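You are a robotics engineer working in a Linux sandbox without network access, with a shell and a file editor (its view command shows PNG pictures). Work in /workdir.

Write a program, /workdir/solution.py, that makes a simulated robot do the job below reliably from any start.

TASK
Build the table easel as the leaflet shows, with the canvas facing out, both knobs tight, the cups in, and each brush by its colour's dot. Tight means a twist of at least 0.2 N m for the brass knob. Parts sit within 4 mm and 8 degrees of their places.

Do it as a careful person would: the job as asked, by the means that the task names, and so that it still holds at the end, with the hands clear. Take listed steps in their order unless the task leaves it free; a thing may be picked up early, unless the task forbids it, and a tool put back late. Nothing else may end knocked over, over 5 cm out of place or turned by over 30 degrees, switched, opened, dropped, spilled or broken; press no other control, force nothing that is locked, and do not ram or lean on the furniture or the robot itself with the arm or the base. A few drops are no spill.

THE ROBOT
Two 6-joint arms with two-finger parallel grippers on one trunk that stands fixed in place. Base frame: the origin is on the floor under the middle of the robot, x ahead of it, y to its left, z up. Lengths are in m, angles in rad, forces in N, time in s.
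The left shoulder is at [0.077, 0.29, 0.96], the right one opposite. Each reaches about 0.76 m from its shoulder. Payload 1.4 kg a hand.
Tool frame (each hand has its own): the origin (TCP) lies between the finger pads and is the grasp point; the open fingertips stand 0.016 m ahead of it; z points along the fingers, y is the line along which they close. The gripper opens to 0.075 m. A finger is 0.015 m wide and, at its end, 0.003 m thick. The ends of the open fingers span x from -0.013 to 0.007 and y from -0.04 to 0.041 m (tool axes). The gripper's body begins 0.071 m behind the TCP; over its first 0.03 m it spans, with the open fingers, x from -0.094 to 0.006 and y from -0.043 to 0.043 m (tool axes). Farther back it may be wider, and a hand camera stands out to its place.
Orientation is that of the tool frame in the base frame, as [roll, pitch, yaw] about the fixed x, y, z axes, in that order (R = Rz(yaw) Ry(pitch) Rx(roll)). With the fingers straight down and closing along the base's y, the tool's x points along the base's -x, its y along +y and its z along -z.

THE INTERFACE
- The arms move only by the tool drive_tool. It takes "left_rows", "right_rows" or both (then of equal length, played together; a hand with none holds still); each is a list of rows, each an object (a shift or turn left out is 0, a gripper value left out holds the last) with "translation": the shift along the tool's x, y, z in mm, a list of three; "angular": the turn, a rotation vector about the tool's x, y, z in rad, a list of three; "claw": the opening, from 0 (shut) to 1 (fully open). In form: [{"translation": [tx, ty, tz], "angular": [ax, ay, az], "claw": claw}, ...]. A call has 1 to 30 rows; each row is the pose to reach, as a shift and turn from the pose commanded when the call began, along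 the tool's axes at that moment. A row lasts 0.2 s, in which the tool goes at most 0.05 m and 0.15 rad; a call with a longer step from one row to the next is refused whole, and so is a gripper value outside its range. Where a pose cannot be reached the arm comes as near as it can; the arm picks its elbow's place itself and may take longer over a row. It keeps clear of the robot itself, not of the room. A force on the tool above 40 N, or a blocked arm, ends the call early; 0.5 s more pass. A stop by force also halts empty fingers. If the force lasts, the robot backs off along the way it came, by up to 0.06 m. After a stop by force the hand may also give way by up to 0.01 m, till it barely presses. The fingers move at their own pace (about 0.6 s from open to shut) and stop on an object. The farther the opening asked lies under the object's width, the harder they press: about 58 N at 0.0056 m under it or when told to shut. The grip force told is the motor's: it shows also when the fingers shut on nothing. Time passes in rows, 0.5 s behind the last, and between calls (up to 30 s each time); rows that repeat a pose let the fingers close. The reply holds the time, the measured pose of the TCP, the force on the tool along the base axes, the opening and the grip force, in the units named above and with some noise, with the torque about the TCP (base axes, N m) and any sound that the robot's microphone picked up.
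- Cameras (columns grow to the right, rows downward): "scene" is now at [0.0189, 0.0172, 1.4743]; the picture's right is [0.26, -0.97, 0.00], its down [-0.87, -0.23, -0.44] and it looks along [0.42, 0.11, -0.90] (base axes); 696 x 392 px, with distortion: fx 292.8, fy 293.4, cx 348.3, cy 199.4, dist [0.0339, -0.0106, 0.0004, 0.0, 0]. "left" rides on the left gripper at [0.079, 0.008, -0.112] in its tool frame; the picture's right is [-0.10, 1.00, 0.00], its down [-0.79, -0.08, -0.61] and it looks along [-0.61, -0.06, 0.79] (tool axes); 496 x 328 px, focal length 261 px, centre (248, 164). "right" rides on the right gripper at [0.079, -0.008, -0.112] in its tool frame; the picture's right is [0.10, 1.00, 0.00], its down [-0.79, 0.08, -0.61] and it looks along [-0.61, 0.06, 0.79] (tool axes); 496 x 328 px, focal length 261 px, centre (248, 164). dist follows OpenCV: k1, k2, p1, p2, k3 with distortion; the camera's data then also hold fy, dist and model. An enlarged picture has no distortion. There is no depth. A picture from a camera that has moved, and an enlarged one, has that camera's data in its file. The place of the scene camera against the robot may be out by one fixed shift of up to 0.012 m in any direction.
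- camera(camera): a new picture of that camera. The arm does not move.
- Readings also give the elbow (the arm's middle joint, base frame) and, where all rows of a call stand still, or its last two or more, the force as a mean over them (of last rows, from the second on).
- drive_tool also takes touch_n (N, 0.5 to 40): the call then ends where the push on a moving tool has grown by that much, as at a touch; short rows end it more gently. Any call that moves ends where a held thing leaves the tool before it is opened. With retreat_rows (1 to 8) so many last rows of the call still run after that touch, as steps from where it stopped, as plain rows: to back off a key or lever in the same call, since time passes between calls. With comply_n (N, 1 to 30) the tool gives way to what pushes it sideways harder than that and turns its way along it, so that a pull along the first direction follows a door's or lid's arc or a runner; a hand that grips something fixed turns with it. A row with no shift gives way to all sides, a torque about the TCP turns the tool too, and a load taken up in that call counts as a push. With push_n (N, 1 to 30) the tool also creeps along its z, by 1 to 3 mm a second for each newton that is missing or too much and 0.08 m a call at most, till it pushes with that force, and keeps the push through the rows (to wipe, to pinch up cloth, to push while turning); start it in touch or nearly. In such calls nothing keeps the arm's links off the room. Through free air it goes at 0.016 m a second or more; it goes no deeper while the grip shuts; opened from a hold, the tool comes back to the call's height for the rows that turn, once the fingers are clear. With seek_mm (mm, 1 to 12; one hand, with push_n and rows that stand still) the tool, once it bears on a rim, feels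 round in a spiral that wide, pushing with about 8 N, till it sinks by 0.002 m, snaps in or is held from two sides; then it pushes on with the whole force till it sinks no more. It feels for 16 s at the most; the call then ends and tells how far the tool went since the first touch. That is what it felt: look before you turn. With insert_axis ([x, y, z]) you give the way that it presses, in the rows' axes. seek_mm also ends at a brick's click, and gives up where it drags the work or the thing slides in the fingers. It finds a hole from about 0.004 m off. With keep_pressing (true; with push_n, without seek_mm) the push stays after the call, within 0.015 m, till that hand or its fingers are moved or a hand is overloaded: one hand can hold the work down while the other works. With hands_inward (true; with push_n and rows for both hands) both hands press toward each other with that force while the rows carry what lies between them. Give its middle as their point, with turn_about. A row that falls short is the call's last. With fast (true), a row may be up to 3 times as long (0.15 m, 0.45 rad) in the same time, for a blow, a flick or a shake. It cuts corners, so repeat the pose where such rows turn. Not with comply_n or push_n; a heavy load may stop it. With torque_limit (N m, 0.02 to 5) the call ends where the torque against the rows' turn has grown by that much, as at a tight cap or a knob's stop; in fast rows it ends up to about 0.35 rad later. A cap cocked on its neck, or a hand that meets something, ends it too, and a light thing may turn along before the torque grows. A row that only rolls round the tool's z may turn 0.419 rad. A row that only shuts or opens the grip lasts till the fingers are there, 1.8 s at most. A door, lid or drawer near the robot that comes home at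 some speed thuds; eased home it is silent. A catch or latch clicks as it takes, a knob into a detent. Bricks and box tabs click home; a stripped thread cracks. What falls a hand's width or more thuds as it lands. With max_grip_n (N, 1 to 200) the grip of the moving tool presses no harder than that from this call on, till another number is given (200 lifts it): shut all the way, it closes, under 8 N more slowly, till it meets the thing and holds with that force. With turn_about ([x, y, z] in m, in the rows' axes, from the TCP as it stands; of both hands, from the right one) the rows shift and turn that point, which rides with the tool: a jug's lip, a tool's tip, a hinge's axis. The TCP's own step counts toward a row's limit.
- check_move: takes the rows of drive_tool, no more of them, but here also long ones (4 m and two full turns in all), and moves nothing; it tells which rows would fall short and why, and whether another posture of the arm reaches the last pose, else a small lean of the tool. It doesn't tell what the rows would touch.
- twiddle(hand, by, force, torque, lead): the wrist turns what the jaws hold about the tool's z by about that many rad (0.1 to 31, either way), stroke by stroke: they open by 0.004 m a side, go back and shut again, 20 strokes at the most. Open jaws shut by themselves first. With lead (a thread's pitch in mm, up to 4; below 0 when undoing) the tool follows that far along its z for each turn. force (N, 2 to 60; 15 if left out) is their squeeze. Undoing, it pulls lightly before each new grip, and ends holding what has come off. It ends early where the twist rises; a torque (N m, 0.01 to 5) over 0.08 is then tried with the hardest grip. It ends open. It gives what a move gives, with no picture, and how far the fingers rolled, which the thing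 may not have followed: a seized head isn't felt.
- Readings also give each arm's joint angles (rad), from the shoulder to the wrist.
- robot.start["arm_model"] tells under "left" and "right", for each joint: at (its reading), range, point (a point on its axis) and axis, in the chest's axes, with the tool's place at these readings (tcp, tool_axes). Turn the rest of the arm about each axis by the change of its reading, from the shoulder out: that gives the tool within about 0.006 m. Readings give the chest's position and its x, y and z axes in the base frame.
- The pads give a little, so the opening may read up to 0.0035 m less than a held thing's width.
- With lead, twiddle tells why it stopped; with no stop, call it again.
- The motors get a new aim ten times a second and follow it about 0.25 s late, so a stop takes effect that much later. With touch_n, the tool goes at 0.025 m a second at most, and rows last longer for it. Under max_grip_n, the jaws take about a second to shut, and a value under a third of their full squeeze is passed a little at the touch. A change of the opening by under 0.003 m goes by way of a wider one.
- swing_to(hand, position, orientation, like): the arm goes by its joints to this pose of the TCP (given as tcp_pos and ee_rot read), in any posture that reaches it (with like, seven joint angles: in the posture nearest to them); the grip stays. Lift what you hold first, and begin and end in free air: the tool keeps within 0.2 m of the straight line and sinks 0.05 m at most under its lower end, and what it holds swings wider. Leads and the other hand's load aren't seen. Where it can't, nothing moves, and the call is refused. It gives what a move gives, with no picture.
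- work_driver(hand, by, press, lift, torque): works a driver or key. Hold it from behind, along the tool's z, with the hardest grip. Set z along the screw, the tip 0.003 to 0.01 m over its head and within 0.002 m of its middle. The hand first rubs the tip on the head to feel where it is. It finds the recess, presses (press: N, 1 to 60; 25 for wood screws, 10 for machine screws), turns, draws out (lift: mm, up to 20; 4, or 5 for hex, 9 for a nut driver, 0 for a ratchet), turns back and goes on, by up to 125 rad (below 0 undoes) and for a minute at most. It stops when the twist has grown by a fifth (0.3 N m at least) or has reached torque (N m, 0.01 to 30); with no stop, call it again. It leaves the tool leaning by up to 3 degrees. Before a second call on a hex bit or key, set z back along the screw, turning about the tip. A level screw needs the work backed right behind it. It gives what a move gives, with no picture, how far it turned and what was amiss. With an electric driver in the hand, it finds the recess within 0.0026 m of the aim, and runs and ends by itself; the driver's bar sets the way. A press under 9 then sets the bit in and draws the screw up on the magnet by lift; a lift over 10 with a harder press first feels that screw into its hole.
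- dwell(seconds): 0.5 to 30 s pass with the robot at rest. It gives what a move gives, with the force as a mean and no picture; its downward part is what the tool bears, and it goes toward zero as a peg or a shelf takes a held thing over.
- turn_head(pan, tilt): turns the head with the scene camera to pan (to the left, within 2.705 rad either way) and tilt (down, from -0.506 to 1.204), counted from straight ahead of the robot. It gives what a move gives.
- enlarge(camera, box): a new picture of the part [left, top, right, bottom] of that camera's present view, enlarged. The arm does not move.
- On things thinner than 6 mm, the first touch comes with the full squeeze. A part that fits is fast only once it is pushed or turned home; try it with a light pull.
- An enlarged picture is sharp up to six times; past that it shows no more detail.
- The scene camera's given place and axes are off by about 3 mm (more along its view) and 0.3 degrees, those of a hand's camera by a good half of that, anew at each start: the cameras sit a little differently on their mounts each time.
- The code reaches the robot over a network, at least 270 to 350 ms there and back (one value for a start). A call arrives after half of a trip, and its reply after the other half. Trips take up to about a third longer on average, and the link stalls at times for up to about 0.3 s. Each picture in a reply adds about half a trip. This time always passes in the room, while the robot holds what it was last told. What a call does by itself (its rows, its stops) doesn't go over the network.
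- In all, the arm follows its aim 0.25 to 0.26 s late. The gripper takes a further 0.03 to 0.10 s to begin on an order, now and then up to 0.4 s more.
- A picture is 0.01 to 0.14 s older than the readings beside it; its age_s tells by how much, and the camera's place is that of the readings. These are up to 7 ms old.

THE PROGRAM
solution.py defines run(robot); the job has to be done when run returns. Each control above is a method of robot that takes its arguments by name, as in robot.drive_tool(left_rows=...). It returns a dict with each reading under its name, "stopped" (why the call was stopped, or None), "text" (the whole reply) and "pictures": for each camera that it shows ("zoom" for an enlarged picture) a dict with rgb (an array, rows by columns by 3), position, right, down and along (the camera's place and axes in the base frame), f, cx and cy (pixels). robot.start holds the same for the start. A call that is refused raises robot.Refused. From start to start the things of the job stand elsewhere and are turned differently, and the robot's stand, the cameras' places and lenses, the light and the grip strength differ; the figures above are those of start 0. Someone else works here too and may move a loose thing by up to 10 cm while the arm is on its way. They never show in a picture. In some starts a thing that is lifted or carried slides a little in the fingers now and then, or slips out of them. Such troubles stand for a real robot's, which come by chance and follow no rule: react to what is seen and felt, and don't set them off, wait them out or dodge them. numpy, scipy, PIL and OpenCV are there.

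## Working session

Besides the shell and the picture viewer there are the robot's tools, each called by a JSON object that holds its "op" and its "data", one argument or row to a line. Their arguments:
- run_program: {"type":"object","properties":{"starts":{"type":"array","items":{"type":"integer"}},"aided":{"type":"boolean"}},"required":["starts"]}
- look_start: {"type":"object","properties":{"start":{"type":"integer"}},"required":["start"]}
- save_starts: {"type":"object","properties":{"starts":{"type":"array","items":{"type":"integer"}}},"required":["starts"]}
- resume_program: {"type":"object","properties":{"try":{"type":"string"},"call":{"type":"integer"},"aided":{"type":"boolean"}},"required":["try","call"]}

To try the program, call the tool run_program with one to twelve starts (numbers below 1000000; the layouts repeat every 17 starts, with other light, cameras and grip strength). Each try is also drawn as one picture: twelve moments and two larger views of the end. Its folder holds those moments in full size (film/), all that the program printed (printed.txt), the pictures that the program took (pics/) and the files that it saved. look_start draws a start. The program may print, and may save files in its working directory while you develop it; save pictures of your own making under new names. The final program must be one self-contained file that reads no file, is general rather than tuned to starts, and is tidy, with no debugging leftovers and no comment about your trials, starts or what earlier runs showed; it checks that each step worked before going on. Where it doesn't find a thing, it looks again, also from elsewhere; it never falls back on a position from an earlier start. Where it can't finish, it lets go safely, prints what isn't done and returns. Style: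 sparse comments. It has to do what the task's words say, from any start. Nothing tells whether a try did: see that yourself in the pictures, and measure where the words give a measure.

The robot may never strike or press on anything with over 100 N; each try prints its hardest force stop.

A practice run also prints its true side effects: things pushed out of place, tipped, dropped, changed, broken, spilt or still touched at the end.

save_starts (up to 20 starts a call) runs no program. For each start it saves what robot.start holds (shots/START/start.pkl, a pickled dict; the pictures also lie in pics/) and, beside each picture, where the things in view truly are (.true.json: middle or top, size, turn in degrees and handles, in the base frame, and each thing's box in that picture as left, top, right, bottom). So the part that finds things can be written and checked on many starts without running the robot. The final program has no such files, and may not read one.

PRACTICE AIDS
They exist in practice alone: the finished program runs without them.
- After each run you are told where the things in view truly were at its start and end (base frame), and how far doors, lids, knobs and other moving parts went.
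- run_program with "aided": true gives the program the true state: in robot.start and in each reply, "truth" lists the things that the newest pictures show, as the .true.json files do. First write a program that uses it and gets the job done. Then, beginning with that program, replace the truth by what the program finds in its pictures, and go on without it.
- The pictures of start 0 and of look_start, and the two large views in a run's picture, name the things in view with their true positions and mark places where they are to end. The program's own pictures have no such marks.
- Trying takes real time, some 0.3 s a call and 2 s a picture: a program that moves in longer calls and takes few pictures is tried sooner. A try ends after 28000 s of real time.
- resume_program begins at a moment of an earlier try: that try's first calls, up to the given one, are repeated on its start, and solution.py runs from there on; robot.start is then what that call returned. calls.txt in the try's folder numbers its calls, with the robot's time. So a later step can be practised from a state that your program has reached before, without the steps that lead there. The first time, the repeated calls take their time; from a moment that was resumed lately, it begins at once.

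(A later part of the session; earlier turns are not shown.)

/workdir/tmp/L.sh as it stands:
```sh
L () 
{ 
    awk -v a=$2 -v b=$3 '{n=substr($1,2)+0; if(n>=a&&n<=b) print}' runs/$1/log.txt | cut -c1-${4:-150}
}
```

```bash
cd /workdir; . tmp/L.sh; L 029_start12 28 125 200
```

```text
#30 fingers 169 0.62 [0.3 -1.1 1.3 -5.3 0.7 -0.0]
#30   orient left 371 0.95 1.56 [-6.1 -2.6 0.3 6.9 6.4 -39.0]
#30   follow ledge l142:0.92/-0.7 col 0.97 x2 1.26 [1.1 0.7 -2.1 0.2 -7.1 -2.6]
#30   follow clamp l104:0.93/-0.1 col 0.95 x2 1.30 [1.0 1.1 -2.2 2.7 -5.8 -2.7]
#30   follow rail l105:0.85/-1.2 col 0.85 x2 1.70 [1.0 1.3 -2.1 11.2 -6.1 -2.9]
#30   follow brace l121:0.75/-2.2 col 0.85 x2 9.02 [-3.1 -1.9 6.7 -13.0 15.8 3.4]
#33 fingers 171 0.60 [0.4 -1.4 1.4 -7.9 0.5 0.4]
#33   orient left 854 0.91 11.23 [-2.5 -1.6 0.5 11.7 -6.8 -1.3]
#33   follow rail l134:0.85/-0.7 col 0.65 x2 4.18 [-1.0 -1.1 2.2 -7.6 4.5 2.0]
#33   follow cup l21:0.83/0.4 col 0.97 x2 1.21 [-1.2 0.8 2.5 0.2 1.4 -0.0]
#39 fingers 165 0.62 [0.1 -2.5 0.2 -3.1 0.3 1.1]
#39   orient right 731 0.93 2.25 [-0.5 -5.8 1.1 16.6 25.7 -23.0]
#39   follow cup r45:0.76/-0.2 col 0.97 x2 0.10 [0.1 -0.0 -0.1 -0.3 -1.1 0.0]
#39   follow peg r20:0.93/0.2 col 0.87 x2 0.21 [-0.3 0.4 0.9 -0.0 0.3 -0.1]
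#39   follow peg r24:0.82/0.1 col 0.90 x2 0.06 [-0.2 0.2 0.6 -0.0 1.7 -0.9]
#42 fingers 172 0.61 [0.2 -3.0 0.4 -6.3 -0.1 0.7]
#42   orient right 1010 0.89 4.08 [2.8 -0.4 -0.5 4.9 2.5 4.2]
#42   follow knob r30:0.87/-0.7 col 0.08 x2 0.26 [0.4 -0.5 -1.2 2.0 1.9 0.0]
#45 TRUTH 18 cup:[0.8 -0.7 0.3] tilt 3/0 dyaw 58
#45 STEP 0 board within reach real 111 cpu 25
#45 distance 416.19
#45 STEP 1 left upright real 111 cpu 25
#46   orient scene 688 0.93 0.54 [0.3 0.2 0.0 -0.0 0.1 0.0]
#46   follow base s393:0.95/-0.5 col 0.98 x2 0.02 [-0.0 -0.0 0.0 0.0 0.0 0.0]
#46   orient scene 2193 0.90 4.97 [0.2 -0.3 0.0 0.2 0.2 0.2]
#46   settle upright 0.15
#46   settle upright 0.23
#46 PLAN right 1.26 [-1.7 0.0 131.0] z [8.7 0.1 -5.0] jaws 36.00 seat 0.00 0
#46   route 7
#49   orient right 262 0.79 7.36 [-1.5 -2.6 -2.4 -8.1 3.4 8.0]
#49   follow upright r109:0.99/0.2 col 0.94 x2 0.10 [-0.3 -0.4 0.0 -0.4 0.1 1.5]
#49      true [0.0 -190.0 114.0] err [-0.2 -0.3 0.1] tilt 0.1/0 dyaw 0.0
#51   orient right 237 0.82 1.36 [-0.4 0.1 -0.2 -2.0 -0.8 2.9]
#51   follow upright r102:0.99/0.2 col 0.94 x2 0.04 [-0.4 0.1 0.0 0.1 0.7 -0.2]
#51      true [0.0 -190.0 114.0] err [-0.6 -0.2 0.1] tilt 0.2/0 dyaw 0.0
#52    reach [1.8 0.1 1.1]
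#53    reach [0.1 1.3 -0.0]
#54 gripped 19.20 20.00 55.80 [-0.5 -0.6 1.1]
#55   lift [-1.6 0.3 0.1 1.0 6.0 4.6]
#56   orient right 123 0.61 6.21 [-0.1 -0.7 -0.6 -3.2 -2.3 -0.6]
#56   follow upright r53:0.96/0.7 col 0.69 x2 0.99 [-2.0 1.3 0.0 7.2 8.2 -0.7]
#56      true [-5.0 -191.0 139.0] err [0.8 -0.4 10.2] tilt 0.6/3 dyaw 0.5
#56   route 1
#60   orient none right 0 0.00
#60   orient scene 434 0.97 0.28 [0.1 0.1 0.0 -0.1 0.2 0.0]
#60   follow upright r54:0.92/0.4 s0:0.00/0.0 col 0.69 x2 0.17 [1.0 -0.0 0.0 -0.2 -11.7 0.7]
#60      true [-1.0 68.0 142.0] err [2.6 1.1 16.4] tilt 0.7/4 dyaw 0.2
#60   doubt 4.93
#63   orient left 835 0.91 5.41 [1.7 -0.4 -0.6 6.0 -6.4 2.9]
#63   follow upright l89:0.87/0.3 col 0.96 x2 8.60 [4.5 -3.6 -16.8 -20.3 -59.3 2.0]
#63      true [-1.0 68.0 142.0] err [0.4 -0.3 -0.7] tilt 4.3/4 dyaw 0.2
#64   orient left 850 0.96 2.18 [0.2 -0.0 0.2 0.9 0.4 -0.5]
#64   follow upright l139:0.78/0.7 col 0.92 x2 1.43 [-0.7 1.9 0.6 6.5 0.5 -2.8]
#64      true [-1.0 69.0 142.0] err [-0.2 -0.1 -0.1] tilt 4.2/4 dyaw 0.1
#64   doubt 1.60
#67   orient left 675 0.92 2.25 [0.9 0.8 -1.5 0.4 -2.1 3.1]
#67   follow upright l51:0.91/0.2 col 0.92 x2 0.23 [0.1 -0.2 -0.1 1.1 1.7 1.5]
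#67      true [-1.0 69.0 142.0] err [0.0 -0.4 -0.2] tilt 4.1/4 dyaw 0.1
#68   orient left 742 0.94 2.21 [-0.2 -0.2 -0.1 0.4 -1.1 0.2]
#68   follow upright l89:0.90/1.0 col 0.92 x2 0.50 [-0.1 0.2 -0.0 1.1 1.2 5.6]
#68      true [-1.0 69.0 142.0] err [-0.0 -0.3 -0.2] tilt 4.0/4 dyaw 0.5
#69    reach [0.1 -1.4 2.8]
#70    reach [-0.7 0.2 1.0]
#73   orient none right 32 0.48
#73   orient scene 487 0.96 0.20 [0.0 0.0 0.0 -0.0 0.1 0.0]
#73   orient left 783 0.92 0.78 [-0.2 -0.1 -0.1 -0.1 -0.2 0.5]
#73   follow upright r56:0.95/0.5 s0:0.00/0.0 l90:0.92/-0.8 col 0.79 x2 1.56 [-1.2 -0.5 -1.0 -5.4 3.2 1.2]
#73      true [-2.0 70.0 146.0] err [0.9 0.2 -0.9] tilt 0.6/0 dyaw 0.1
#73   hover 26.14 [-1.6 -0.8 0.0 -8.9 5.1 1.7]
#74   rub 17.80 1.00 left 16.09 [0.6 -0.7 0.0 1.6 1.8 0.5] F [-1.5 -1.5 -0.8] lag [0.8 5.8 -4.5 20.3 0.6 0.2]
#75   rub 12.09 2.00 left 8.14 [-1.4 0.2 0.0 7.1 6.9 4.1] F [-3.6 -6.4 -0.4] lag [0.9 12.3 -9.0 41.0 3.6 0.3]
#76   rub 4.14 3.00 left 0.16 [-1.3 0.1 0.0 5.5 7.8 0.9] F [-1.0 -2.2 0.5] lag [-2.2 11.5 8.2 41.2 20.4 3.9]
#77   rub -3.00 3.00 left -0.66 [-0.2 0.6 0.0 5.6 3.8 -0.2] F [-3.0 -5.3 2.0] lag [-2.6 19.5 14.5 29.1 22.4 0.3]
#78   rub -3.00 6.00 left 1.67 [-0.2 1.7 0.0 9.6 0.9 10.2] F [-1.4 -1.8 7.0] lag [-2.2 46.0 18.4 71.4 33.2 -11.0]
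#79   rub -2.33 9.00 left 4.20 [-0.1 3.9 0.0 13.8 -5.9 15.5] F [-0.8 2.6 9.4] lag [-6.0 65.0 34.7 101.4 62.3 -6.8]
#80   relax -0.23 [-0.0 0.9 0.0 5.3 -0.2 13.6] F [0.6 0.9 1.5] lag [1.8 -8.2 0.3 5.0 1.8 -1.6]
#83   orient right 90 0.54 5.93 [-0.8 -4.0 -2.7 -23.9 6.1 4.7]
#83 doubt brace 35 0.28
#83   orient scene 389 0.96 1.45 [0.3 0.0 0.1 -0.0 0.3 -0.0]
#83   orient left 512 0.90 4.27 [0.2 -0.2 -0.1 -0.5 -1.1 -0.5]
#83   follow upright r56:0.95/0.7 s0:0.00/0.0 l47:0.91/0.8 col 0.79 x2 1.32 [1.6 -0.1 0.1 -3.5 -9.7 9.5]
#83   follow brace r35:0.29/0.0 s185:1.00/-0.2 l0:0.00/0.0 col 0.75 x2 0.37 [-0.2 -0.1 0.6 4.1 3.3 0.8]
#83      true [0.0 69.0 119.0] err [-0.5 -3.3 -2.4] tilt 1.4/0 dyaw 1.5
#83   in? True -2.36 [0.2 -6.9 0.0 -23.8 -4.8 25.0]
#87   orient right 90 0.53 2.40 [0.4 -0.6 -0.5 -4.5 -2.2 -2.1]
#87 doubt ledge 35 0.29
#87   orient scene 76 1.00 0.10 [0.1 0.0 0.0 -0.0 0.1 0.0]
#87   follow upright r110:0.93/0.4 s0:0.00/0.0 col 0.92 x2 13.53 [0.2 -0.9 -6.3 -12.5 26.8 -27.5]
#87   follow ledge r34:0.33/0.2 s142:0.99/-0.0 col 0.65 x2 0.43 [-0.6 -0.1 0.5 2.8 -9.2 -3.8]
#87      true [-1.0 70.0 119.0] err [3.7 -3.7 -8.7] tilt 2.4/0 dyaw -0.1
#87 RESULT upright [0.4 -7.8 -8.6 -36.4 22.2 -2.1]
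#88   orient scene 297 0.93 0.64 [0.4 0.1 0.0 -0.0 0.1 -0.0]
#88   follow base s143:0.97/-0.4 col 0.94 x2 0.26 [0.0 -0.1 -0.0 0.0 0.0 0.6]
#88   orient scene 811 0.88 1.74 [0.0 -0.2 0.0 0.0 0.1 0.2]
#88   follow ledge s148:0.92/-1.0 col 0.96 x2 0.46 [0.0 -0.1 0.5 2.7 7.1 2.5]
#88   settle upright 0.02
#88 PLAN left 1.26 [-1.7 0.0 131.0] z [8.7 0.1 -5.0] jaws 36.00 seat 0.00 0
#88   route 78
#91   route 15
#94   orient left 59 0.98 0.86 [-0.1 -0.3 -0.3 3.7 -2.5 -2.3]
#94   follow upright l100:0.83/0.4 col 0.94 x2 22.56 [-0.1 6.3 -1.0 25.3 -18.4 -6.2]
#94      true [-1.0 70.0 119.0] err [1.6 -0.3 -9.6] tilt 0.7/0 dyaw -0.5
#96   orient left 54 0.97 0.40 [0.2 -0.0 0.2 1.5 -0.8 -1.0]
#96   follow upright l99:0.96/0.1 col 0.94 x2 0.85 [-0.0 0.8 -0.1 5.0 -1.6 -0.2]
#96      true [-1.0 70.0 119.0] err [1.4 -0.1 -9.7] tilt 0.3/0 dyaw -0.5
#97    reach [0.2 -0.1 0.4]
#98 gripped 19.20 20.00 55.80 [0.5 -1.2 0.1]
#99   lift [-0.0 0.1 -0.1 0.0 2.2 -0.7]
#100   orient none left 0 0.00
#100   follow upright l52:0.95/0.1 col 0.69 x2 0.35 [1.4 1.1 0.0 7.7 -11.8 -0.5]
#100      true [-1.0 70.0 153.0] err [1.9 -1.0 -9.2] tilt 0.5/1 dyaw -0.6
#105   orient none left 0 0.00
#105   orient scene 334 0.89 1.73 [0.1 0.0 0.1 0.0 0.3 -0.2]
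#105   follow upright l51:0.96/0.1 s0:0.00/0.0 col 0.69 x2 0.01 [0.2 -0.1 0.0 -0.6 -2.7 -0.0]
#105      true [-2.0 72.0 167.0] err [0.7 -1.2 -11.2] tilt 0.2/1 dyaw -1.0
#105   doubt 4.33
#105   route 1
#108   orient right 553 0.93 16.08 [0.9 0.2 2.9 4.1 -6.4 -5.3]
#108   follow upright r80:0.85/0.2 col 0.92 x2 1.88 [-1.9 0.2 -2.7 1.1 11.2 -1.3]
#108   follow ledge r53:0.85/-1.1 col 0.68 x2 2.81 [0.7 0.5 -1.6 0.8 -8.4 -2.6]
#108      true [-2.0 72.0 167.0] err [0.0 -1.2 -13.9] tilt 0.5/1 dyaw -1.0
#109   orient right 1086 0.90 10.10 [-0.6 -0.3 0.8 -2.4 -0.4 -2.8]
#109   follow upright r108:0.68/0.5 col 0.88 x2 1.01 [-0.5 -0.0 0.3 -0.1 4.8 11.7]
#109      true [-2.0 71.0 167.0] err [0.3 -0.3 -13.7] tilt 0.7/1 dyaw -0.4
#109   doubt 1.45
#112   orient right 669 0.93 3.59 [0.5 0.2 0.6 3.4 -1.9 -3.6]
#112   follow upright r80:0.86/0.1 col 0.95 x2 0.47 [0.2 0.7 -0.3 1.7 -1.0 2.0]
#112      true [-2.0 71.0 166.0] err [0.3 0.2 -12.9] tilt 0.7/1 dyaw -0.3
#113   orient right 933 0.93 1.45 [0.1 0.1 -0.0 -0.3 0.6 -0.3]
#113   follow upright r114:0.64/0.6 col 0.92 x2 0.47 [0.0 0.5 -0.2 1.7 0.9 3.4]
#113      true [-2.0 71.0 166.0] err [0.5 0.4 -13.1] tilt 0.8/1 dyaw -0.1
#114    reach [0.2 -0.3 0.4]
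#117   orient none left 0 0.00
#117   orient scene 280 0.87 0.24 [-0.0 -0.0 0.0 -0.0 0.1 0.0]
#117   orient right 893 0.91 0.41 [0.1 0.1 -0.1 0.1 -0.1 0.0]
#117   follow upright l49:0.95/0.0 s0:0.00/0.0 r144:0.68/0.5 col 0.79 x2 0.68 [0.0 0.1 0.5 -0.3 0.6 1.7]
#117      true [-2.0 70.0 159.0] err [0.8 0.0 -13.5] tilt 0.1/0 dyaw 0.1
#117   hover 26.45 [-0.7 0.2 0.0 1.4 -1.3 -0.7]
#118   rub 17.80 1.00 left 12.93 [-4.3 2.1 0.0 9.5 15.8 1.7] F [-0.6 0.2 0.3] lag [3.1 -5.0 4.6 -8.5 -5.6 -7.0]
#119   rub 8.93 3.00 left 11.97 [-1.5 0.9 0.0 6.5 -0.4 3.7] F [-2.3 -0.1 5.7] lag [5.4 14.9 7.3 43.5 -25.4 0.1]
#120   rub 6.03 6.00 left 12.33 [4.0 0.3 0.0 -1.2 -21.6 6.0] F [-2.6 -1.5 6.4] lag [0.4 35.7 19.2 100.5 -39.7 6.1]
#121   rub 8.33 9.00 left 13.16 [8.1 0.4 0.0 -3.5 -33.6 15.6] F [0.0 -1.1 8.9] lag [1.7 42.3 38.7 142.4 -62.3 -0.4]
#122   relax 11.80 [5.5 3.0 0.0 2.6 -23.7 16.6] F [2.2 -4.1 -0.8] lag [-1.5 3.8 2.1 -8.1 -0.1 -1.9]
#125   orient none left 0 0.00
#125   orient scene 321 0.90 0.52 [-0.0 0.0 -0.0 0.0 -0.0 0.0]
#125   orient right 950 0.88 2.29 [0.1 0.2 0.0 0.3 -0.2 0.3]
#125   follow upright l49:0.96/0.3 s0:0.00/0.0 r110:0.85/1.0 col 0.84 x2 12.30 [-9.4 1.4 -3.6 5.4 60.7 0.9]
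#125      true [-1.0 72.0 142.0] err [0.4 0.7 -16.0] tilt 2.1/3 dyaw 1.0
#125   in? True 7.01 [-4.4 3.6 0.0 7.5 36.2 15.5]
```

View /workdir/runs/029_start12/film.png

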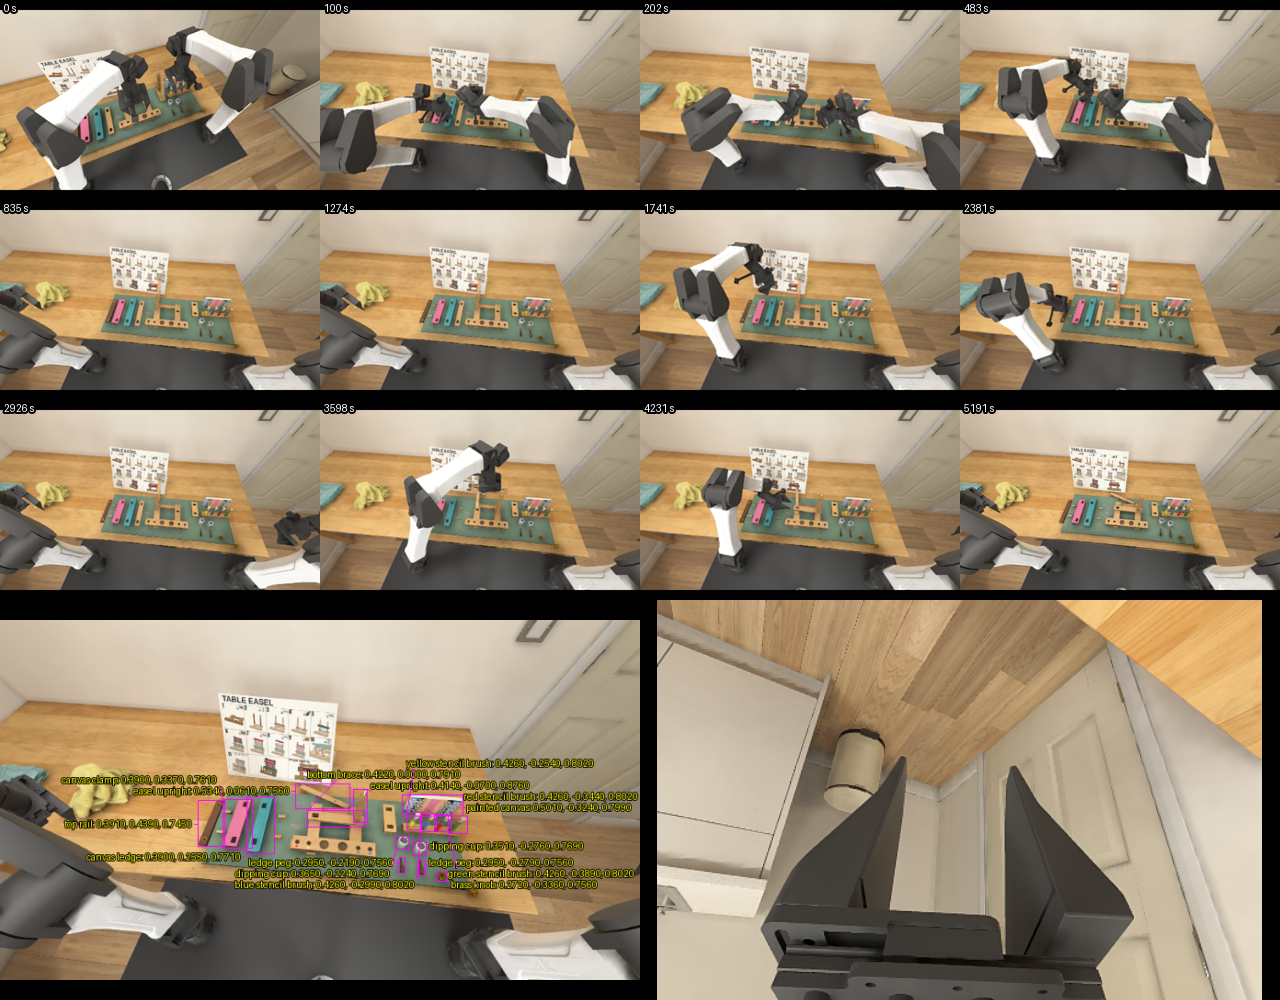

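```bash
cd /workdir && cat mont.py | head -20; ls runs/029_start12/ov | sed -n 28,60p | tr '\n' ' '; . tmp/L.sh; L 029_start12 126 420 170 | grep -v "orient\|reach \|route\|follow base\|settle" | head -120
```

```text
import sys
from PIL import Image, ImageDraw
out=sys.argv[1]; cols=int(sys.argv[2]); sc=float(sys.argv[3]); fs=sys.argv[4:]
ims=[Image.open(f).convert('RGB') for f in fs]
ims=[i.resize((int(i.width*sc),int(i.height*sc)),Image.LANCZOS) if sc!=1 else i for i in ims]
w=max(i.width for i in ims); h=max(i.height for i in ims)
W=Image.new('RGB',(w*cols,h*((len(ims)+cols-1)//cols)))
for k,i in enumerate(ims):
    ImageDraw.Draw(i).text((2,2),fs[k].split('/')[-1],fill=(255,0,0))
    W.paste(i,(w*(k%cols),h*(k//cols)))
W.save(out)
0063l.png 0064l.png 0067l.png 0068l.png 0071r.png 0072s.png 0073l.png 0081r.png 0082s.png 0083l.png 0086r.png 0087s.png 0088s.png 0094l.png 0096l.png 0100l.png 0104l.png 0105s.png 0108r.png 0109r.png 0112r.png 0113r.png 0115l.png 0116s.png 0117r.png 0123l.png 0124s.png 0125r.png 0130l.png 0131s.png 0132r.png 0137l.png 0138s.png #126   rub 3.01 5.00 left 8.91 [0.8 2.7 0.0 6.3 4.6 20.8] F [-3.0 0.6 5.4] lag [6.5 27.8 19.0 75.3 -45.1 1.4]
#127   rub 4.91 8.00 left 10.26 [3.9 1.3 0.0 2.5 -11.3 23.3] F [-0.7 -0.1 7.8] lag [4.7 41.3 35.4 117.3 -56.6 -1.7]
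#128   rub 6.26 11.00 left 9.81 [6.0 2.2 0.0 7.3 -22.5 32.1] F [-2.2 1.6 11.2] lag [6.7 49.7 49.6 165.3 -82.3 -2.9]
#129   relax 8.07 [4.7 4.2 0.0 10.0 -13.0 31.9] F [-0.1 0.5 -1.6] lag [-3.6 1.0 2.8 -3.0 4.9 -1.2]
#132   follow upright l49:0.95/0.4 s0:0.00/0.0 r105:0.84/1.1 col 0.83 x2 7.89 [-7.3 0.0 -1.2 1.2 50.3 2.0]
#132      true [1.0 71.0 142.0] err [-0.0 1.9 -17.6] tilt 2.2/3 dyaw 1.1
#132   in? True 5.41 [-3.0 4.2 0.0 11.4 37.2 34.3]
#133   rub 1.41 7.00 left 8.15 [2.9 2.1 0.0 2.8 1.8 39.7] F [-1.4 0.3 7.3] lag [5.4 36.9 28.6 110.3 -60.2 -3.0]
#134   rub 4.15 10.00 left 8.32 [4.9 1.9 0.0 -0.1 -10.9 31.6] F [0.7 0.1 6.8] lag [0.4 52.1 37.7 159.7 -59.4 3.5]
#135   rub 4.32 13.00 left 8.60 [7.4 1.5 0.0 0.5 -20.6 32.1] F [-0.6 0.0 12.2] lag [2.6 61.6 58.2 204.3 -81.4 0.8]
#136   relax 6.70 [3.5 3.3 0.0 3.3 -10.4 32.5] F [-0.4 0.3 -0.3] lag [1.3 6.3 -2.9 -6.6 -0.4 -6.0]
#139   follow upright l49:0.96/0.5 s0:0.00/0.0 r102:0.81/0.9 col 0.77 x2 9.67 [-8.0 0.4 -1.2 3.2 56.1 3.3]
#139      true [1.0 73.0 142.0] err [-1.3 -0.4 -18.9] tilt 2.5/3 dyaw 1.2
#139   in? True 4.17 [-5.0 3.3 0.0 6.8 43.8 35.6]
#140   rub 0.17 7.00 left 6.77 [0.0 2.1 0.0 4.4 11.8 27.7] F [-0.5 1.7 4.7] lag [3.6 41.5 25.1 114.0 -46.7 8.7]
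#141   rub 2.77 10.00 left 7.20 [2.6 2.4 0.0 3.4 -4.3 28.3] F [-0.8 -0.3 9.9] lag [2.8 51.6 39.5 160.3 -63.0 3.9]
#142   rub 3.20 13.00 left 7.13 [4.8 2.1 0.0 3.4 -14.5 31.5] F [0.3 -1.4 12.7] lag [3.9 62.3 56.2 208.0 -80.1 1.6]
#143   relax 4.95 [2.5 4.2 0.0 4.1 -8.1 29.4] F [-1.7 0.3 -0.4] lag [-2.4 4.1 -7.2 7.5 4.6 -1.3]
#146   follow upright l48:0.92/0.4 s6:0.30/-0.3 r97:0.84/1.0 col 0.79 x2 6.58 [-6.5 -0.1 -1.1 0.6 45.8 5.1]
#146      true [0.0 72.0 142.0] err [-0.6 1.5 -20.6] tilt 2.1/3 dyaw 1.2
#146   in? True 2.40 [-4.6 4.0 0.0 5.1 36.8 35.5]
#150 follow FAILED upright l84:0.24/-0.2 s74:0.38/0.2 col 0.25 x2 6.60 [0.0 0.0 0.0 0.0 0.0 0.0]
#150 follow FAILED upright l73:0.29/0.0 s48:0.10/0.0 col 0.30 x2 4.44 [0.0 0.0 0.0 0.0 0.0 0.0]
#150 SETBACK left upright it did not stay
#161 follow FAILED upright s163:0.21/0.1 col 0.75 x2 1.18 [0.0 0.0 0.0 0.0 0.0 0.0]
#162 follow FAILED upright s212:0.36/0.3 col 0.95 x2 3.22 [0.0 0.0 0.0 0.0 0.0 0.0]
#163   follow upright s338:0.57/0.2 col 0.95 x2 0.13 [-0.3 -0.6 1.3 -9.3 -4.0 -2.2]
#169 follow FAILED upright r163:0.37/0.1 s348:0.53/-0.2 col 0.98 x2 8.31 [0.0 0.0 0.0 0.0 0.0 0.0]
#169 follow FAILED upright r224:0.07/0.1 s344:0.55/0.1 col 0.97 x2 1.56 [0.0 0.0 0.0 0.0 0.0 0.0]
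#174   follow upright s337:0.56/0.1 col 0.95 x2 0.56 [0.2 2.1 -1.1 3.1 -3.3 1.0]
#180 follow FAILED upright r162:0.14/-0.1 s337:0.55/0.1 col 0.89 x2 0.19 [0.0 0.0 0.0 0.0 0.0 0.0]
#180 follow FAILED upright r162:0.20/-0.5 s337:0.55/0.1 col 0.89 x2 0.89 [0.0 0.0 0.0 0.0 0.0 0.0]
#185   follow upright s115:0.77/-0.6 col 0.92 x2 0.90 [0.1 0.4 0.0 -1.6 -32.7 0.0]
#190 follow FAILED upright l260:0.40/-0.4 s127:0.59/1.3 col 0.82 x2 4.85 [0.0 0.0 0.0 0.0 0.0 0.0]
#190 follow FAILED upright l264:0.26/-1.1 s122:0.67/-0.1 col 0.82 x2 7.53 [0.0 0.0 0.0 0.0 0.0 0.0]
#194   follow upright s349:0.56/0.2 col 0.95 x2 0.77 [-0.2 -2.4 0.8 7.4 -8.7 1.5]
#200 follow FAILED upright l306:0.32/0.7 s350:0.56/0.2 col 0.90 x2 2.77 [0.0 0.0 0.0 0.0 0.0 0.0]
#200 follow FAILED upright l295:0.29/-1.0 s345:0.53/0.2 col 0.98 x2 2.22 [0.0 0.0 0.0 0.0 0.0 0.0]
#205   follow upright s343:0.57/0.1 col 0.95 x2 0.55 [-0.4 -1.7 2.0 14.4 -8.7 2.7]
#211 follow FAILED upright l265:0.42/0.0 s324:0.55/0.0 col 0.94 x2 4.16 [0.0 0.0 0.0 0.0 0.0 0.0]
#211 follow FAILED upright l262:0.31/0.2 s322:0.60/0.1 col 0.94 x2 1.51 [0.0 0.0 0.0 0.0 0.0 0.0]
#216   follow upright s343:0.57/0.2 col 0.95 x2 0.19 [-0.3 -0.7 1.6 -10.3 -4.8 -2.1]
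#222 follow FAILED upright r174:0.41/0.2 s352:0.52/0.0 col 0.98 x2 5.78 [0.0 0.0 0.0 0.0 0.0 0.0]
#222 follow FAILED upright r230:0.15/0.2 s343:0.56/0.1 col 0.97 x2 1.72 [0.0 0.0 0.0 0.0 0.0 0.0]
#226 PLAN right 1.31 [-1.7 0.0 131.0] z [8.7 0.1 -5.0] jaws 36.00 seat 0.00 0
#229   follow upright r108:0.99/0.0 col 0.94 x2 1.00 [-0.2 -1.3 0.0 -4.3 -0.9 2.5]
#229      true [70.0 -190.0 114.0] err [0.1 -0.9 0.1] tilt 0.3/0 dyaw -0.0
#231   follow upright r101:0.99/-0.1 col 0.94 x2 0.30 [0.0 -0.5 0.0 -2.9 0.2 -0.5]
#231      true [70.0 -190.0 114.0] err [0.1 -0.9 0.1] tilt 0.4/0 dyaw -0.1
#233 gripped 19.20 20.00 55.40 [-1.6 -0.8 0.8]
#234   lift [-0.2 0.5 -1.0 -5.0 5.2 3.6]
#235   follow upright r54:0.99/-0.2 col 0.69 x2 0.26 [-0.4 1.0 -0.0 6.5 3.6 -0.8]
#235      true [70.0 -190.0 149.0] err [-1.6 -0.3 -2.3] tilt 1.1/0 dyaw 0.1
#239   follow upright r54:0.97/-0.1 s0:0.00/0.0 col 0.69 x2 0.02 [0.5 0.1 0.0 0.8 -2.6 0.1]
#239      true [1.0 71.0 165.0] err [-0.6 -1.6 -4.9] tilt 0.3/1 dyaw 0.1
#239   doubt 4.19
#242   follow upright l76:0.94/-0.0 col 0.95 x2 3.16 [3.2 0.6 3.4 3.0 -17.4 -2.7]
#242      true [1.0 71.0 165.0] err [0.6 -1.4 -1.5] tilt 1.2/1 dyaw -0.1
#243   follow upright l91:0.88/0.5 col 0.92 x2 0.92 [0.0 0.1 0.6 0.7 -0.6 -10.8]
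#243      true [1.0 71.0 165.0] err [0.6 -1.4 -0.9] tilt 1.2/1 dyaw -0.7
#243   doubt 1.39
#246   follow upright l51:0.93/0.1 col 0.92 x2 2.72 [-1.2 1.9 0.6 5.9 3.9 8.3]
#246      true [0.0 71.0 165.0] err [0.9 -0.2 -0.4] tilt 1.0/1 dyaw -0.2
#247   follow upright l65:0.87/0.6 col 0.88 x2 0.87 [-0.3 0.5 0.1 2.4 3.4 0.6]
#247      true [0.0 71.0 165.0] err [0.8 0.0 -0.2] tilt 0.9/1 dyaw -0.2
#255   follow upright r54:0.96/0.0 s0:0.00/0.0 l91:0.87/-0.6 col 0.79 x2 2.87 [-1.7 -0.5 -0.9 -5.1 9.5 0.2]
#255      true [-3.0 71.0 156.0] err [1.1 -1.0 -1.1] tilt 1.6/2 dyaw -0.4
#255   hover 35.89 [1.5 1.4 0.0 12.5 -25.3 -10.2]
#256   rub 17.80 1.00 left 38.48 [5.6 3.9 0.0 23.7 -51.9 -8.1] F [-4.5 -3.7 6.7] lag [-7.9 42.1 7.4 15.5 35.3 -13.7]
#257   rub 34.48 2.00 left 34.50 [-3.6 -1.1 0.0 -1.9 -9.3 7.2] F [-3.6 -5.8 2.8] lag [-5.6 24.7 5.3 18.9 19.2 -12.6]
#258   rub 22.52 2.00 left 36.31 [1.4 0.4 0.0 7.2 -36.0 2.8] F [-2.4 -2.9 6.1] lag [-9.2 43.8 6.6 24.4 34.8 -23.1]
#259   rub 32.31 4.00 left 22.78 [-8.7 -6.8 0.0 -16.6 8.7 5.3] F [-1.8 -3.6 3.5] lag [-6.1 30.1 3.4 35.5 30.6 -3.0]
#260   rub -3.00 4.00 left 26.15 [16.9 1.9 0.0 23.0 -79.3 -21.2] F [-1.5 -3.9 11.2] lag [-0.0 65.2 23.0 70.1 76.6 -37.1]
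#261   relax 18.23 [14.2 -3.1 0.0 7.0 -69.5 -22.1] F [-0.6 -1.6 -1.5] lag [0.3 -3.8 -6.6 6.4 5.9 3.0]
#264 follow FAILED upright r54:0.78/2.3 s0:0.00/0.0 l78:0.16/0.0 col 0.54 x2 4.87 [0.0 0.0 0.0 0.0 0.0 0.0]
#264      true [2.0 66.0 142.0] err [2.3 0.0 -5.1] tilt 4.0/7 dyaw 0.0
#264   follow upright r53:0.95/0.6 s0:0.00/0.0 l79:0.94/-0.3 col 0.75 x2 2.45 [-23.7 -1.2 4.4 -5.5 193.8 24.2]
#264   in? False 22.53 [-11.0 -4.6 0.0 -1.4 124.4 4.3]
#271   follow upright r53:0.90/-0.0 s6:0.77/-0.1 l92:0.90/-0.8 col 0.79 x2 4.13 [-2.2 0.4 -1.2 -4.8 3.4 -0.3]
#271      true [-3.0 72.0 146.0] err [0.2 -1.3 -0.5] tilt 1.4/1 dyaw 0.7
#271   hover 26.50 [-3.6 -1.8 0.0 -21.2 12.1 8.9]
#272   rub 17.80 1.00 left 23.41 [4.5 3.5 0.0 4.2 -7.0 0.3] F [-0.7 -1.2 2.2] lag [-2.9 12.6 -1.6 19.0 8.2 -3.6]
#273   rub 19.41 2.00 left 23.65 [3.7 2.7 0.0 0.7 -4.9 0.5] F [-1.5 -2.5 2.4] lag [-2.2 18.0 2.8 30.1 16.9 -7.6]
#274   rub 19.65 4.00 left 25.13 [2.8 3.0 0.0 4.7 -3.7 3.7] F [-1.6 -3.0 4.5] lag [-2.8 35.5 7.5 56.6 28.9 -5.2]
#275   relax 21.23 [2.2 0.5 0.0 -1.4 -1.9 2.9] F [1.3 1.6 -0.3] lag [-0.2 0.8 -6.4 15.3 5.5 -1.3]
#278   follow upright r53:0.96/-0.0 s21:0.87/0.3 l82:0.87/-0.4 col 0.75 x2 1.31 [0.5 1.3 1.0 10.5 4.5 -0.1]
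#278      true [1.0 71.0 142.0] err [0.6 -0.3 -0.5] tilt 0.5/1 dyaw 1.3
#278   in? False 22.48 [1.7 1.5 0.0 7.2 3.3 2.8]
#282   follow upright r54:0.97/0.0 s7:0.74/0.1 l79:0.87/-0.3 col 0.75 x2 0.13 [-0.2 0.2 -0.2 2.1 1.1 -2.2]
#282      true [2.0 71.0 153.0] err [0.5 0.7 -0.4] tilt 0.3/0 dyaw 1.0
#282   doubt 1.13
#285   follow upright l79:0.81/0.1 col 0.95 x2 0.65 [-0.1 -0.5 -0.2 -2.2 0.4 -4.9]
#285      true [2.0 71.0 153.0] err [0.5 0.4 -0.5] tilt 0.3/0 dyaw 0.7
#286   follow upright l113:0.77/0.4 col 0.92 x2 2.86 [-0.1 0.4 0.5 2.3 -1.1 -12.8]
#286      true [2.0 71.0 153.0] err [0.2 0.5 -0.1] tilt 0.2/0 dyaw -0.0
#286   doubt 0.41
#291   follow upright r54:0.94/-0.1 s14:0.75/0.7 l143:0.81/0.7 col 0.79 x2 1.88 [-0.2 0.7 -0.6 3.4 2.7 3.7]
#291      true [0.0 71.0 148.0] err [-0.1 -0.2 -0.7] tilt 0.2/0 dyaw 0.1
#291   hover 28.32 [0.5 1.2 0.0 4.1 -1.0 -0.5]
#292   rub 17.80 1.00 left 17.80 [0.9 0.8 0.0 3.8 -2.1 -1.5] F [-0.2 0.3 0.8] lag [0.7 9.2 -6.8 15.5 5.1 2.2]
#293   rub 13.80 2.00 left 8.02 [1.2 1.1 0.0 1.8 5.0 1.6] F [-2.3 -4.3 1.0] lag [3.0 6.4 0.4 35.9 6.4 -0.9]
#294   rub 4.02 3.00 left 1.31 [0.7 2.3 0.0 4.1 3.7 1.7] F [-0.2 -2.1 2.0] lag [-3.1 18.8 3.1 46.7 20.7 1.5]
#295   rub -3.00 3.00 left 2.16 [3.8 2.2 0.0 6.1 -8.2 -7.5] F [-2.6 -4.3 5.7] lag [-1.2 28.8 8.7 38.5 30.2 -4.7]
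#296   rub -1.84 6.00 left 4.46 [5.3 3.9 0.0 9.4 -19.2 -3.2] F [-2.6 -1.1 8.0] lag [-3.5 49.9 15.6 93.3 47.6 -15.8]
#297   rub 0.46 9.00 left 8.36 [7.9 9.0 0.0 26.0 -31.7 -1.8] F [-1.0 -1.5 8.7] lag [-3.3 66.6 31.3 135.1 68.5 -9.8]
#298   relax -0.96 [4.1 0.8 0.0 -1.9 -17.3 -6.6] F [0.1 -0.2 -1.3] lag [-1.2 -5.9 -3.2 -11.5 8.7 5.9]
#301   follow upright r54:0.93/-0.0 s43:0.75/0.2 l84:0.81/0.6 col 0.62 x2 4.28 [-2.9 -0.6 0.8 1.4 28.3 -0.3]
#301      true [0.0 70.0 119.0] err [0.8 0.4 0.3] tilt 0.7/0 dyaw -0.1
#301   in? True 0.31 [-0.1 0.1 0.0 -1.7 12.1 -4.1]
#305   follow upright r106:0.97/0.0 s80:0.77/0.1 col 0.92 x2 1.12 [-0.0 0.4 -1.3 1.3 -2.9 -4.7]
#305      true [0.0 71.0 119.0] err [0.5 -0.3 -1.0] tilt 0.5/0 dyaw -0.4
#305 RESULT upright [-0.1 0.5 -1.0 -0.4 9.2 -8.8]
#305 STEP 2 right upright real 1073 cpu 84
#306   follow upright s32:0.69/-0.4 col 0.75 x2 0.11 [-0.0 0.0 -0.0 -3.5 -1.8 0.1]
#317   follow upright s163:0.49/0.1 col 0.92 x2 3.62 [-2.1 -0.2 3.0 -1.2 44.8 8.0]
#322 follow FAILED upright l194:0.10/-0.3 s175:0.56/-0.0 col 0.82 x2 6.10 [0.0 0.0 0.0 0.0 0.0 0.0]
#322 follow FAILED upright l185:0.12/-0.2 s155:0.50/-0.0 col 0.75 x2 0.88 [0.0 0.0 0.0 0.0 0.0 0.0]
#327   follow upright s335:0.57/0.1 col 0.95 x2 0.23 [-0.4 0.6 1.9 -14.1 -4.5 -2.9]
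#333 follow FAILED upright r160:0.12/-0.0 s338:0.58/0.1 col 0.98 x2 1.31 [0.0 0.0 0.0 0.0 0.0 0.0]
#333 follow FAILED upright r159:0.18/-0.2 s341:0.56/0.0 col 0.93 x2 0.26 [0.0 0.0 0.0 0.0 0.0 0.0]
```

```bash
cd /workdir && d=runs/029_start12/ov; python mont.py tmp/m.png 3 1 $d/0081r.png $d/0083l.png $d/0086r.png $d/0094l.png $d/0109r.png $d/0113r.png $d/0125r.png $d/0146r.png $d/0056r.png; . tmp/L.sh; L 029_start12 334 2400 150 | grep "SETBACK\|STEP\|PLAN\|RESULT" | head -70
```

```text
#427 PLAN right 1.46 [-1.0 0.0 181.7] z [5.0 0.0 -8.7] jaws 36.00 seat 0.00 0
#431 SETBACK right upright it does not lie as it did
#542 PLAN left 5.29 [-11.5 0.0 110.0] z [0.0 0.0 -10.0] jaws 30.00 seat 0.11 STAGE
#549 SETBACK right upright the grasp missed
#620 PLAN left 5.68 [11.5 0.0 180.0] z [0.0 0.0 -10.0] jaws 30.00 seat 0.11 STAGE
#627 SETBACK right upright it does not lie as it did
#686 PLAN left 6.04 [11.5 0.0 150.0] z [0.0 0.0 -10.0] jaws 26.00 seat 0.11 STAGE
#704 SETBACK right upright the grasp missed
#905 PLAN left 7.34 [11.5 0.0 165.0] z [0.0 0.0 -10.0] jaws 26.00 seat 0.11 STAGE
#923 SETBACK right upright the grasp missed
#1144 PLAN left 7.87 [10.8 0.0 113.9] z [0.0 -3.4 -9.4] jaws 26.00 seat 0.11 STAGE
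#1162 SETBACK right upright the grasp missed
#1293 PLAN right 3.86 [-10.0 0.0 185.8] z [8.7 0.1 -5.0] jaws 36.00 seat 0.00 0
#1300 SETBACK right upright it does not lie as it did
#1301 SETBACK right upright no grasp serves
#1493 PLAN left 8.39 [10.8 0.0 146.1] z [-0.0 3.4 -9.4] jaws 26.00 seat 0.11 STAGE
#1511 SETBACK right upright the grasp missed
#1587 PLAN left 6.03 [-11.5 0.0 130.0] z [10.0 0.1 -0.0] jaws 26.00 seat 0.00 0
#1605 SETBACK right upright the grasp missed
#1701 PLAN right 1.91 [-0.0 -1.5 151.3] z [-0.1 7.7 -6.4] jaws 30.00 seat 0.00 0
#1733 RESULT upright [0.6 0.1 -0.3 0.3 2.1 -2.3]
#1733 STEP 3 brace real 5045 cpu 786
#1734 PLAN left 3.49 [-2.6 31.8 18.3] z [2.1 -1.7 -9.6] jaws 49.56 seat 0.00 0
#1802 SETBACK brace it does not go in
#1803 PLAN right 3.65 [-2.5 40.0 17.6] z [-2.1 -0.0 -9.8] jaws 49.56 seat 0.00 0
#1808 SETBACK brace no free way for the right arm
#1809 PLAN left 4.14 [0.0 95.8 18.9] z [0.1 -7.1 -7.1] jaws 47.80 seat 0.00 0
#1856 SETBACK brace it does not go in
#1857 PLAN right 3.76 [-2.5 40.0 17.6] z [-2.1 -0.0 -9.8] jaws 49.56 seat 0.00 0
#1890 SETBACK brace stopped in row 5 (right hand): the force on the tool passed its limit at 40 N (the readings are from after the stop); the commande
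#1919 PLAN left 4.94 [0.0 95.8 18.9] z [0.1 -7.1 -7.1] jaws 47.80 seat 0.00 0
#1968 SETBACK brace it does not go in
#1969 PLAN right 4.93 [-2.7 22.8 18.5] z [-2.1 2.5 -9.4] jaws 49.56 seat 0.00 0
#2020 SETBACK brace it does not go in
#2058 PLAN left 5.32 [0.0 94.9 19.5] z [0.1 -6.4 -7.7] jaws 47.80 seat 0.00 0
#2102 SETBACK brace it does not go in
#2103 PLAN left 4.95 [-0.0 96.7 18.3] z [0.1 -7.7 -6.4] jaws 47.80 seat 0.00 0
#2151 SETBACK brace it does not go in
#2152 PLAN left 5.63 [-2.0 91.9 19.8] z [1.3 -4.2 -9.0] jaws 49.13 seat 0.00 0
#2198 SETBACK brace it does not go in
#2199 PLAN right 5.43 [-3.2 21.2 13.0] z [2.8 7.1 -6.5] jaws 49.85 seat 0.00 0
#2249 SETBACK brace it does not go in
#2268 PLAN right 4.39 [-3.2 -4.9 17.1] z [2.4 4.3 -8.7] jaws 49.82 seat 0.00 STAGE
#2294 SETBACK brace the right arm did not get there
#2312 PLAN right 4.99 [-3.5 4.1 15.6] z [2.9 5.0 -8.1] jaws 49.92 seat 0.00 STAGE
#2337 SETBACK brace the right arm did not get there
```

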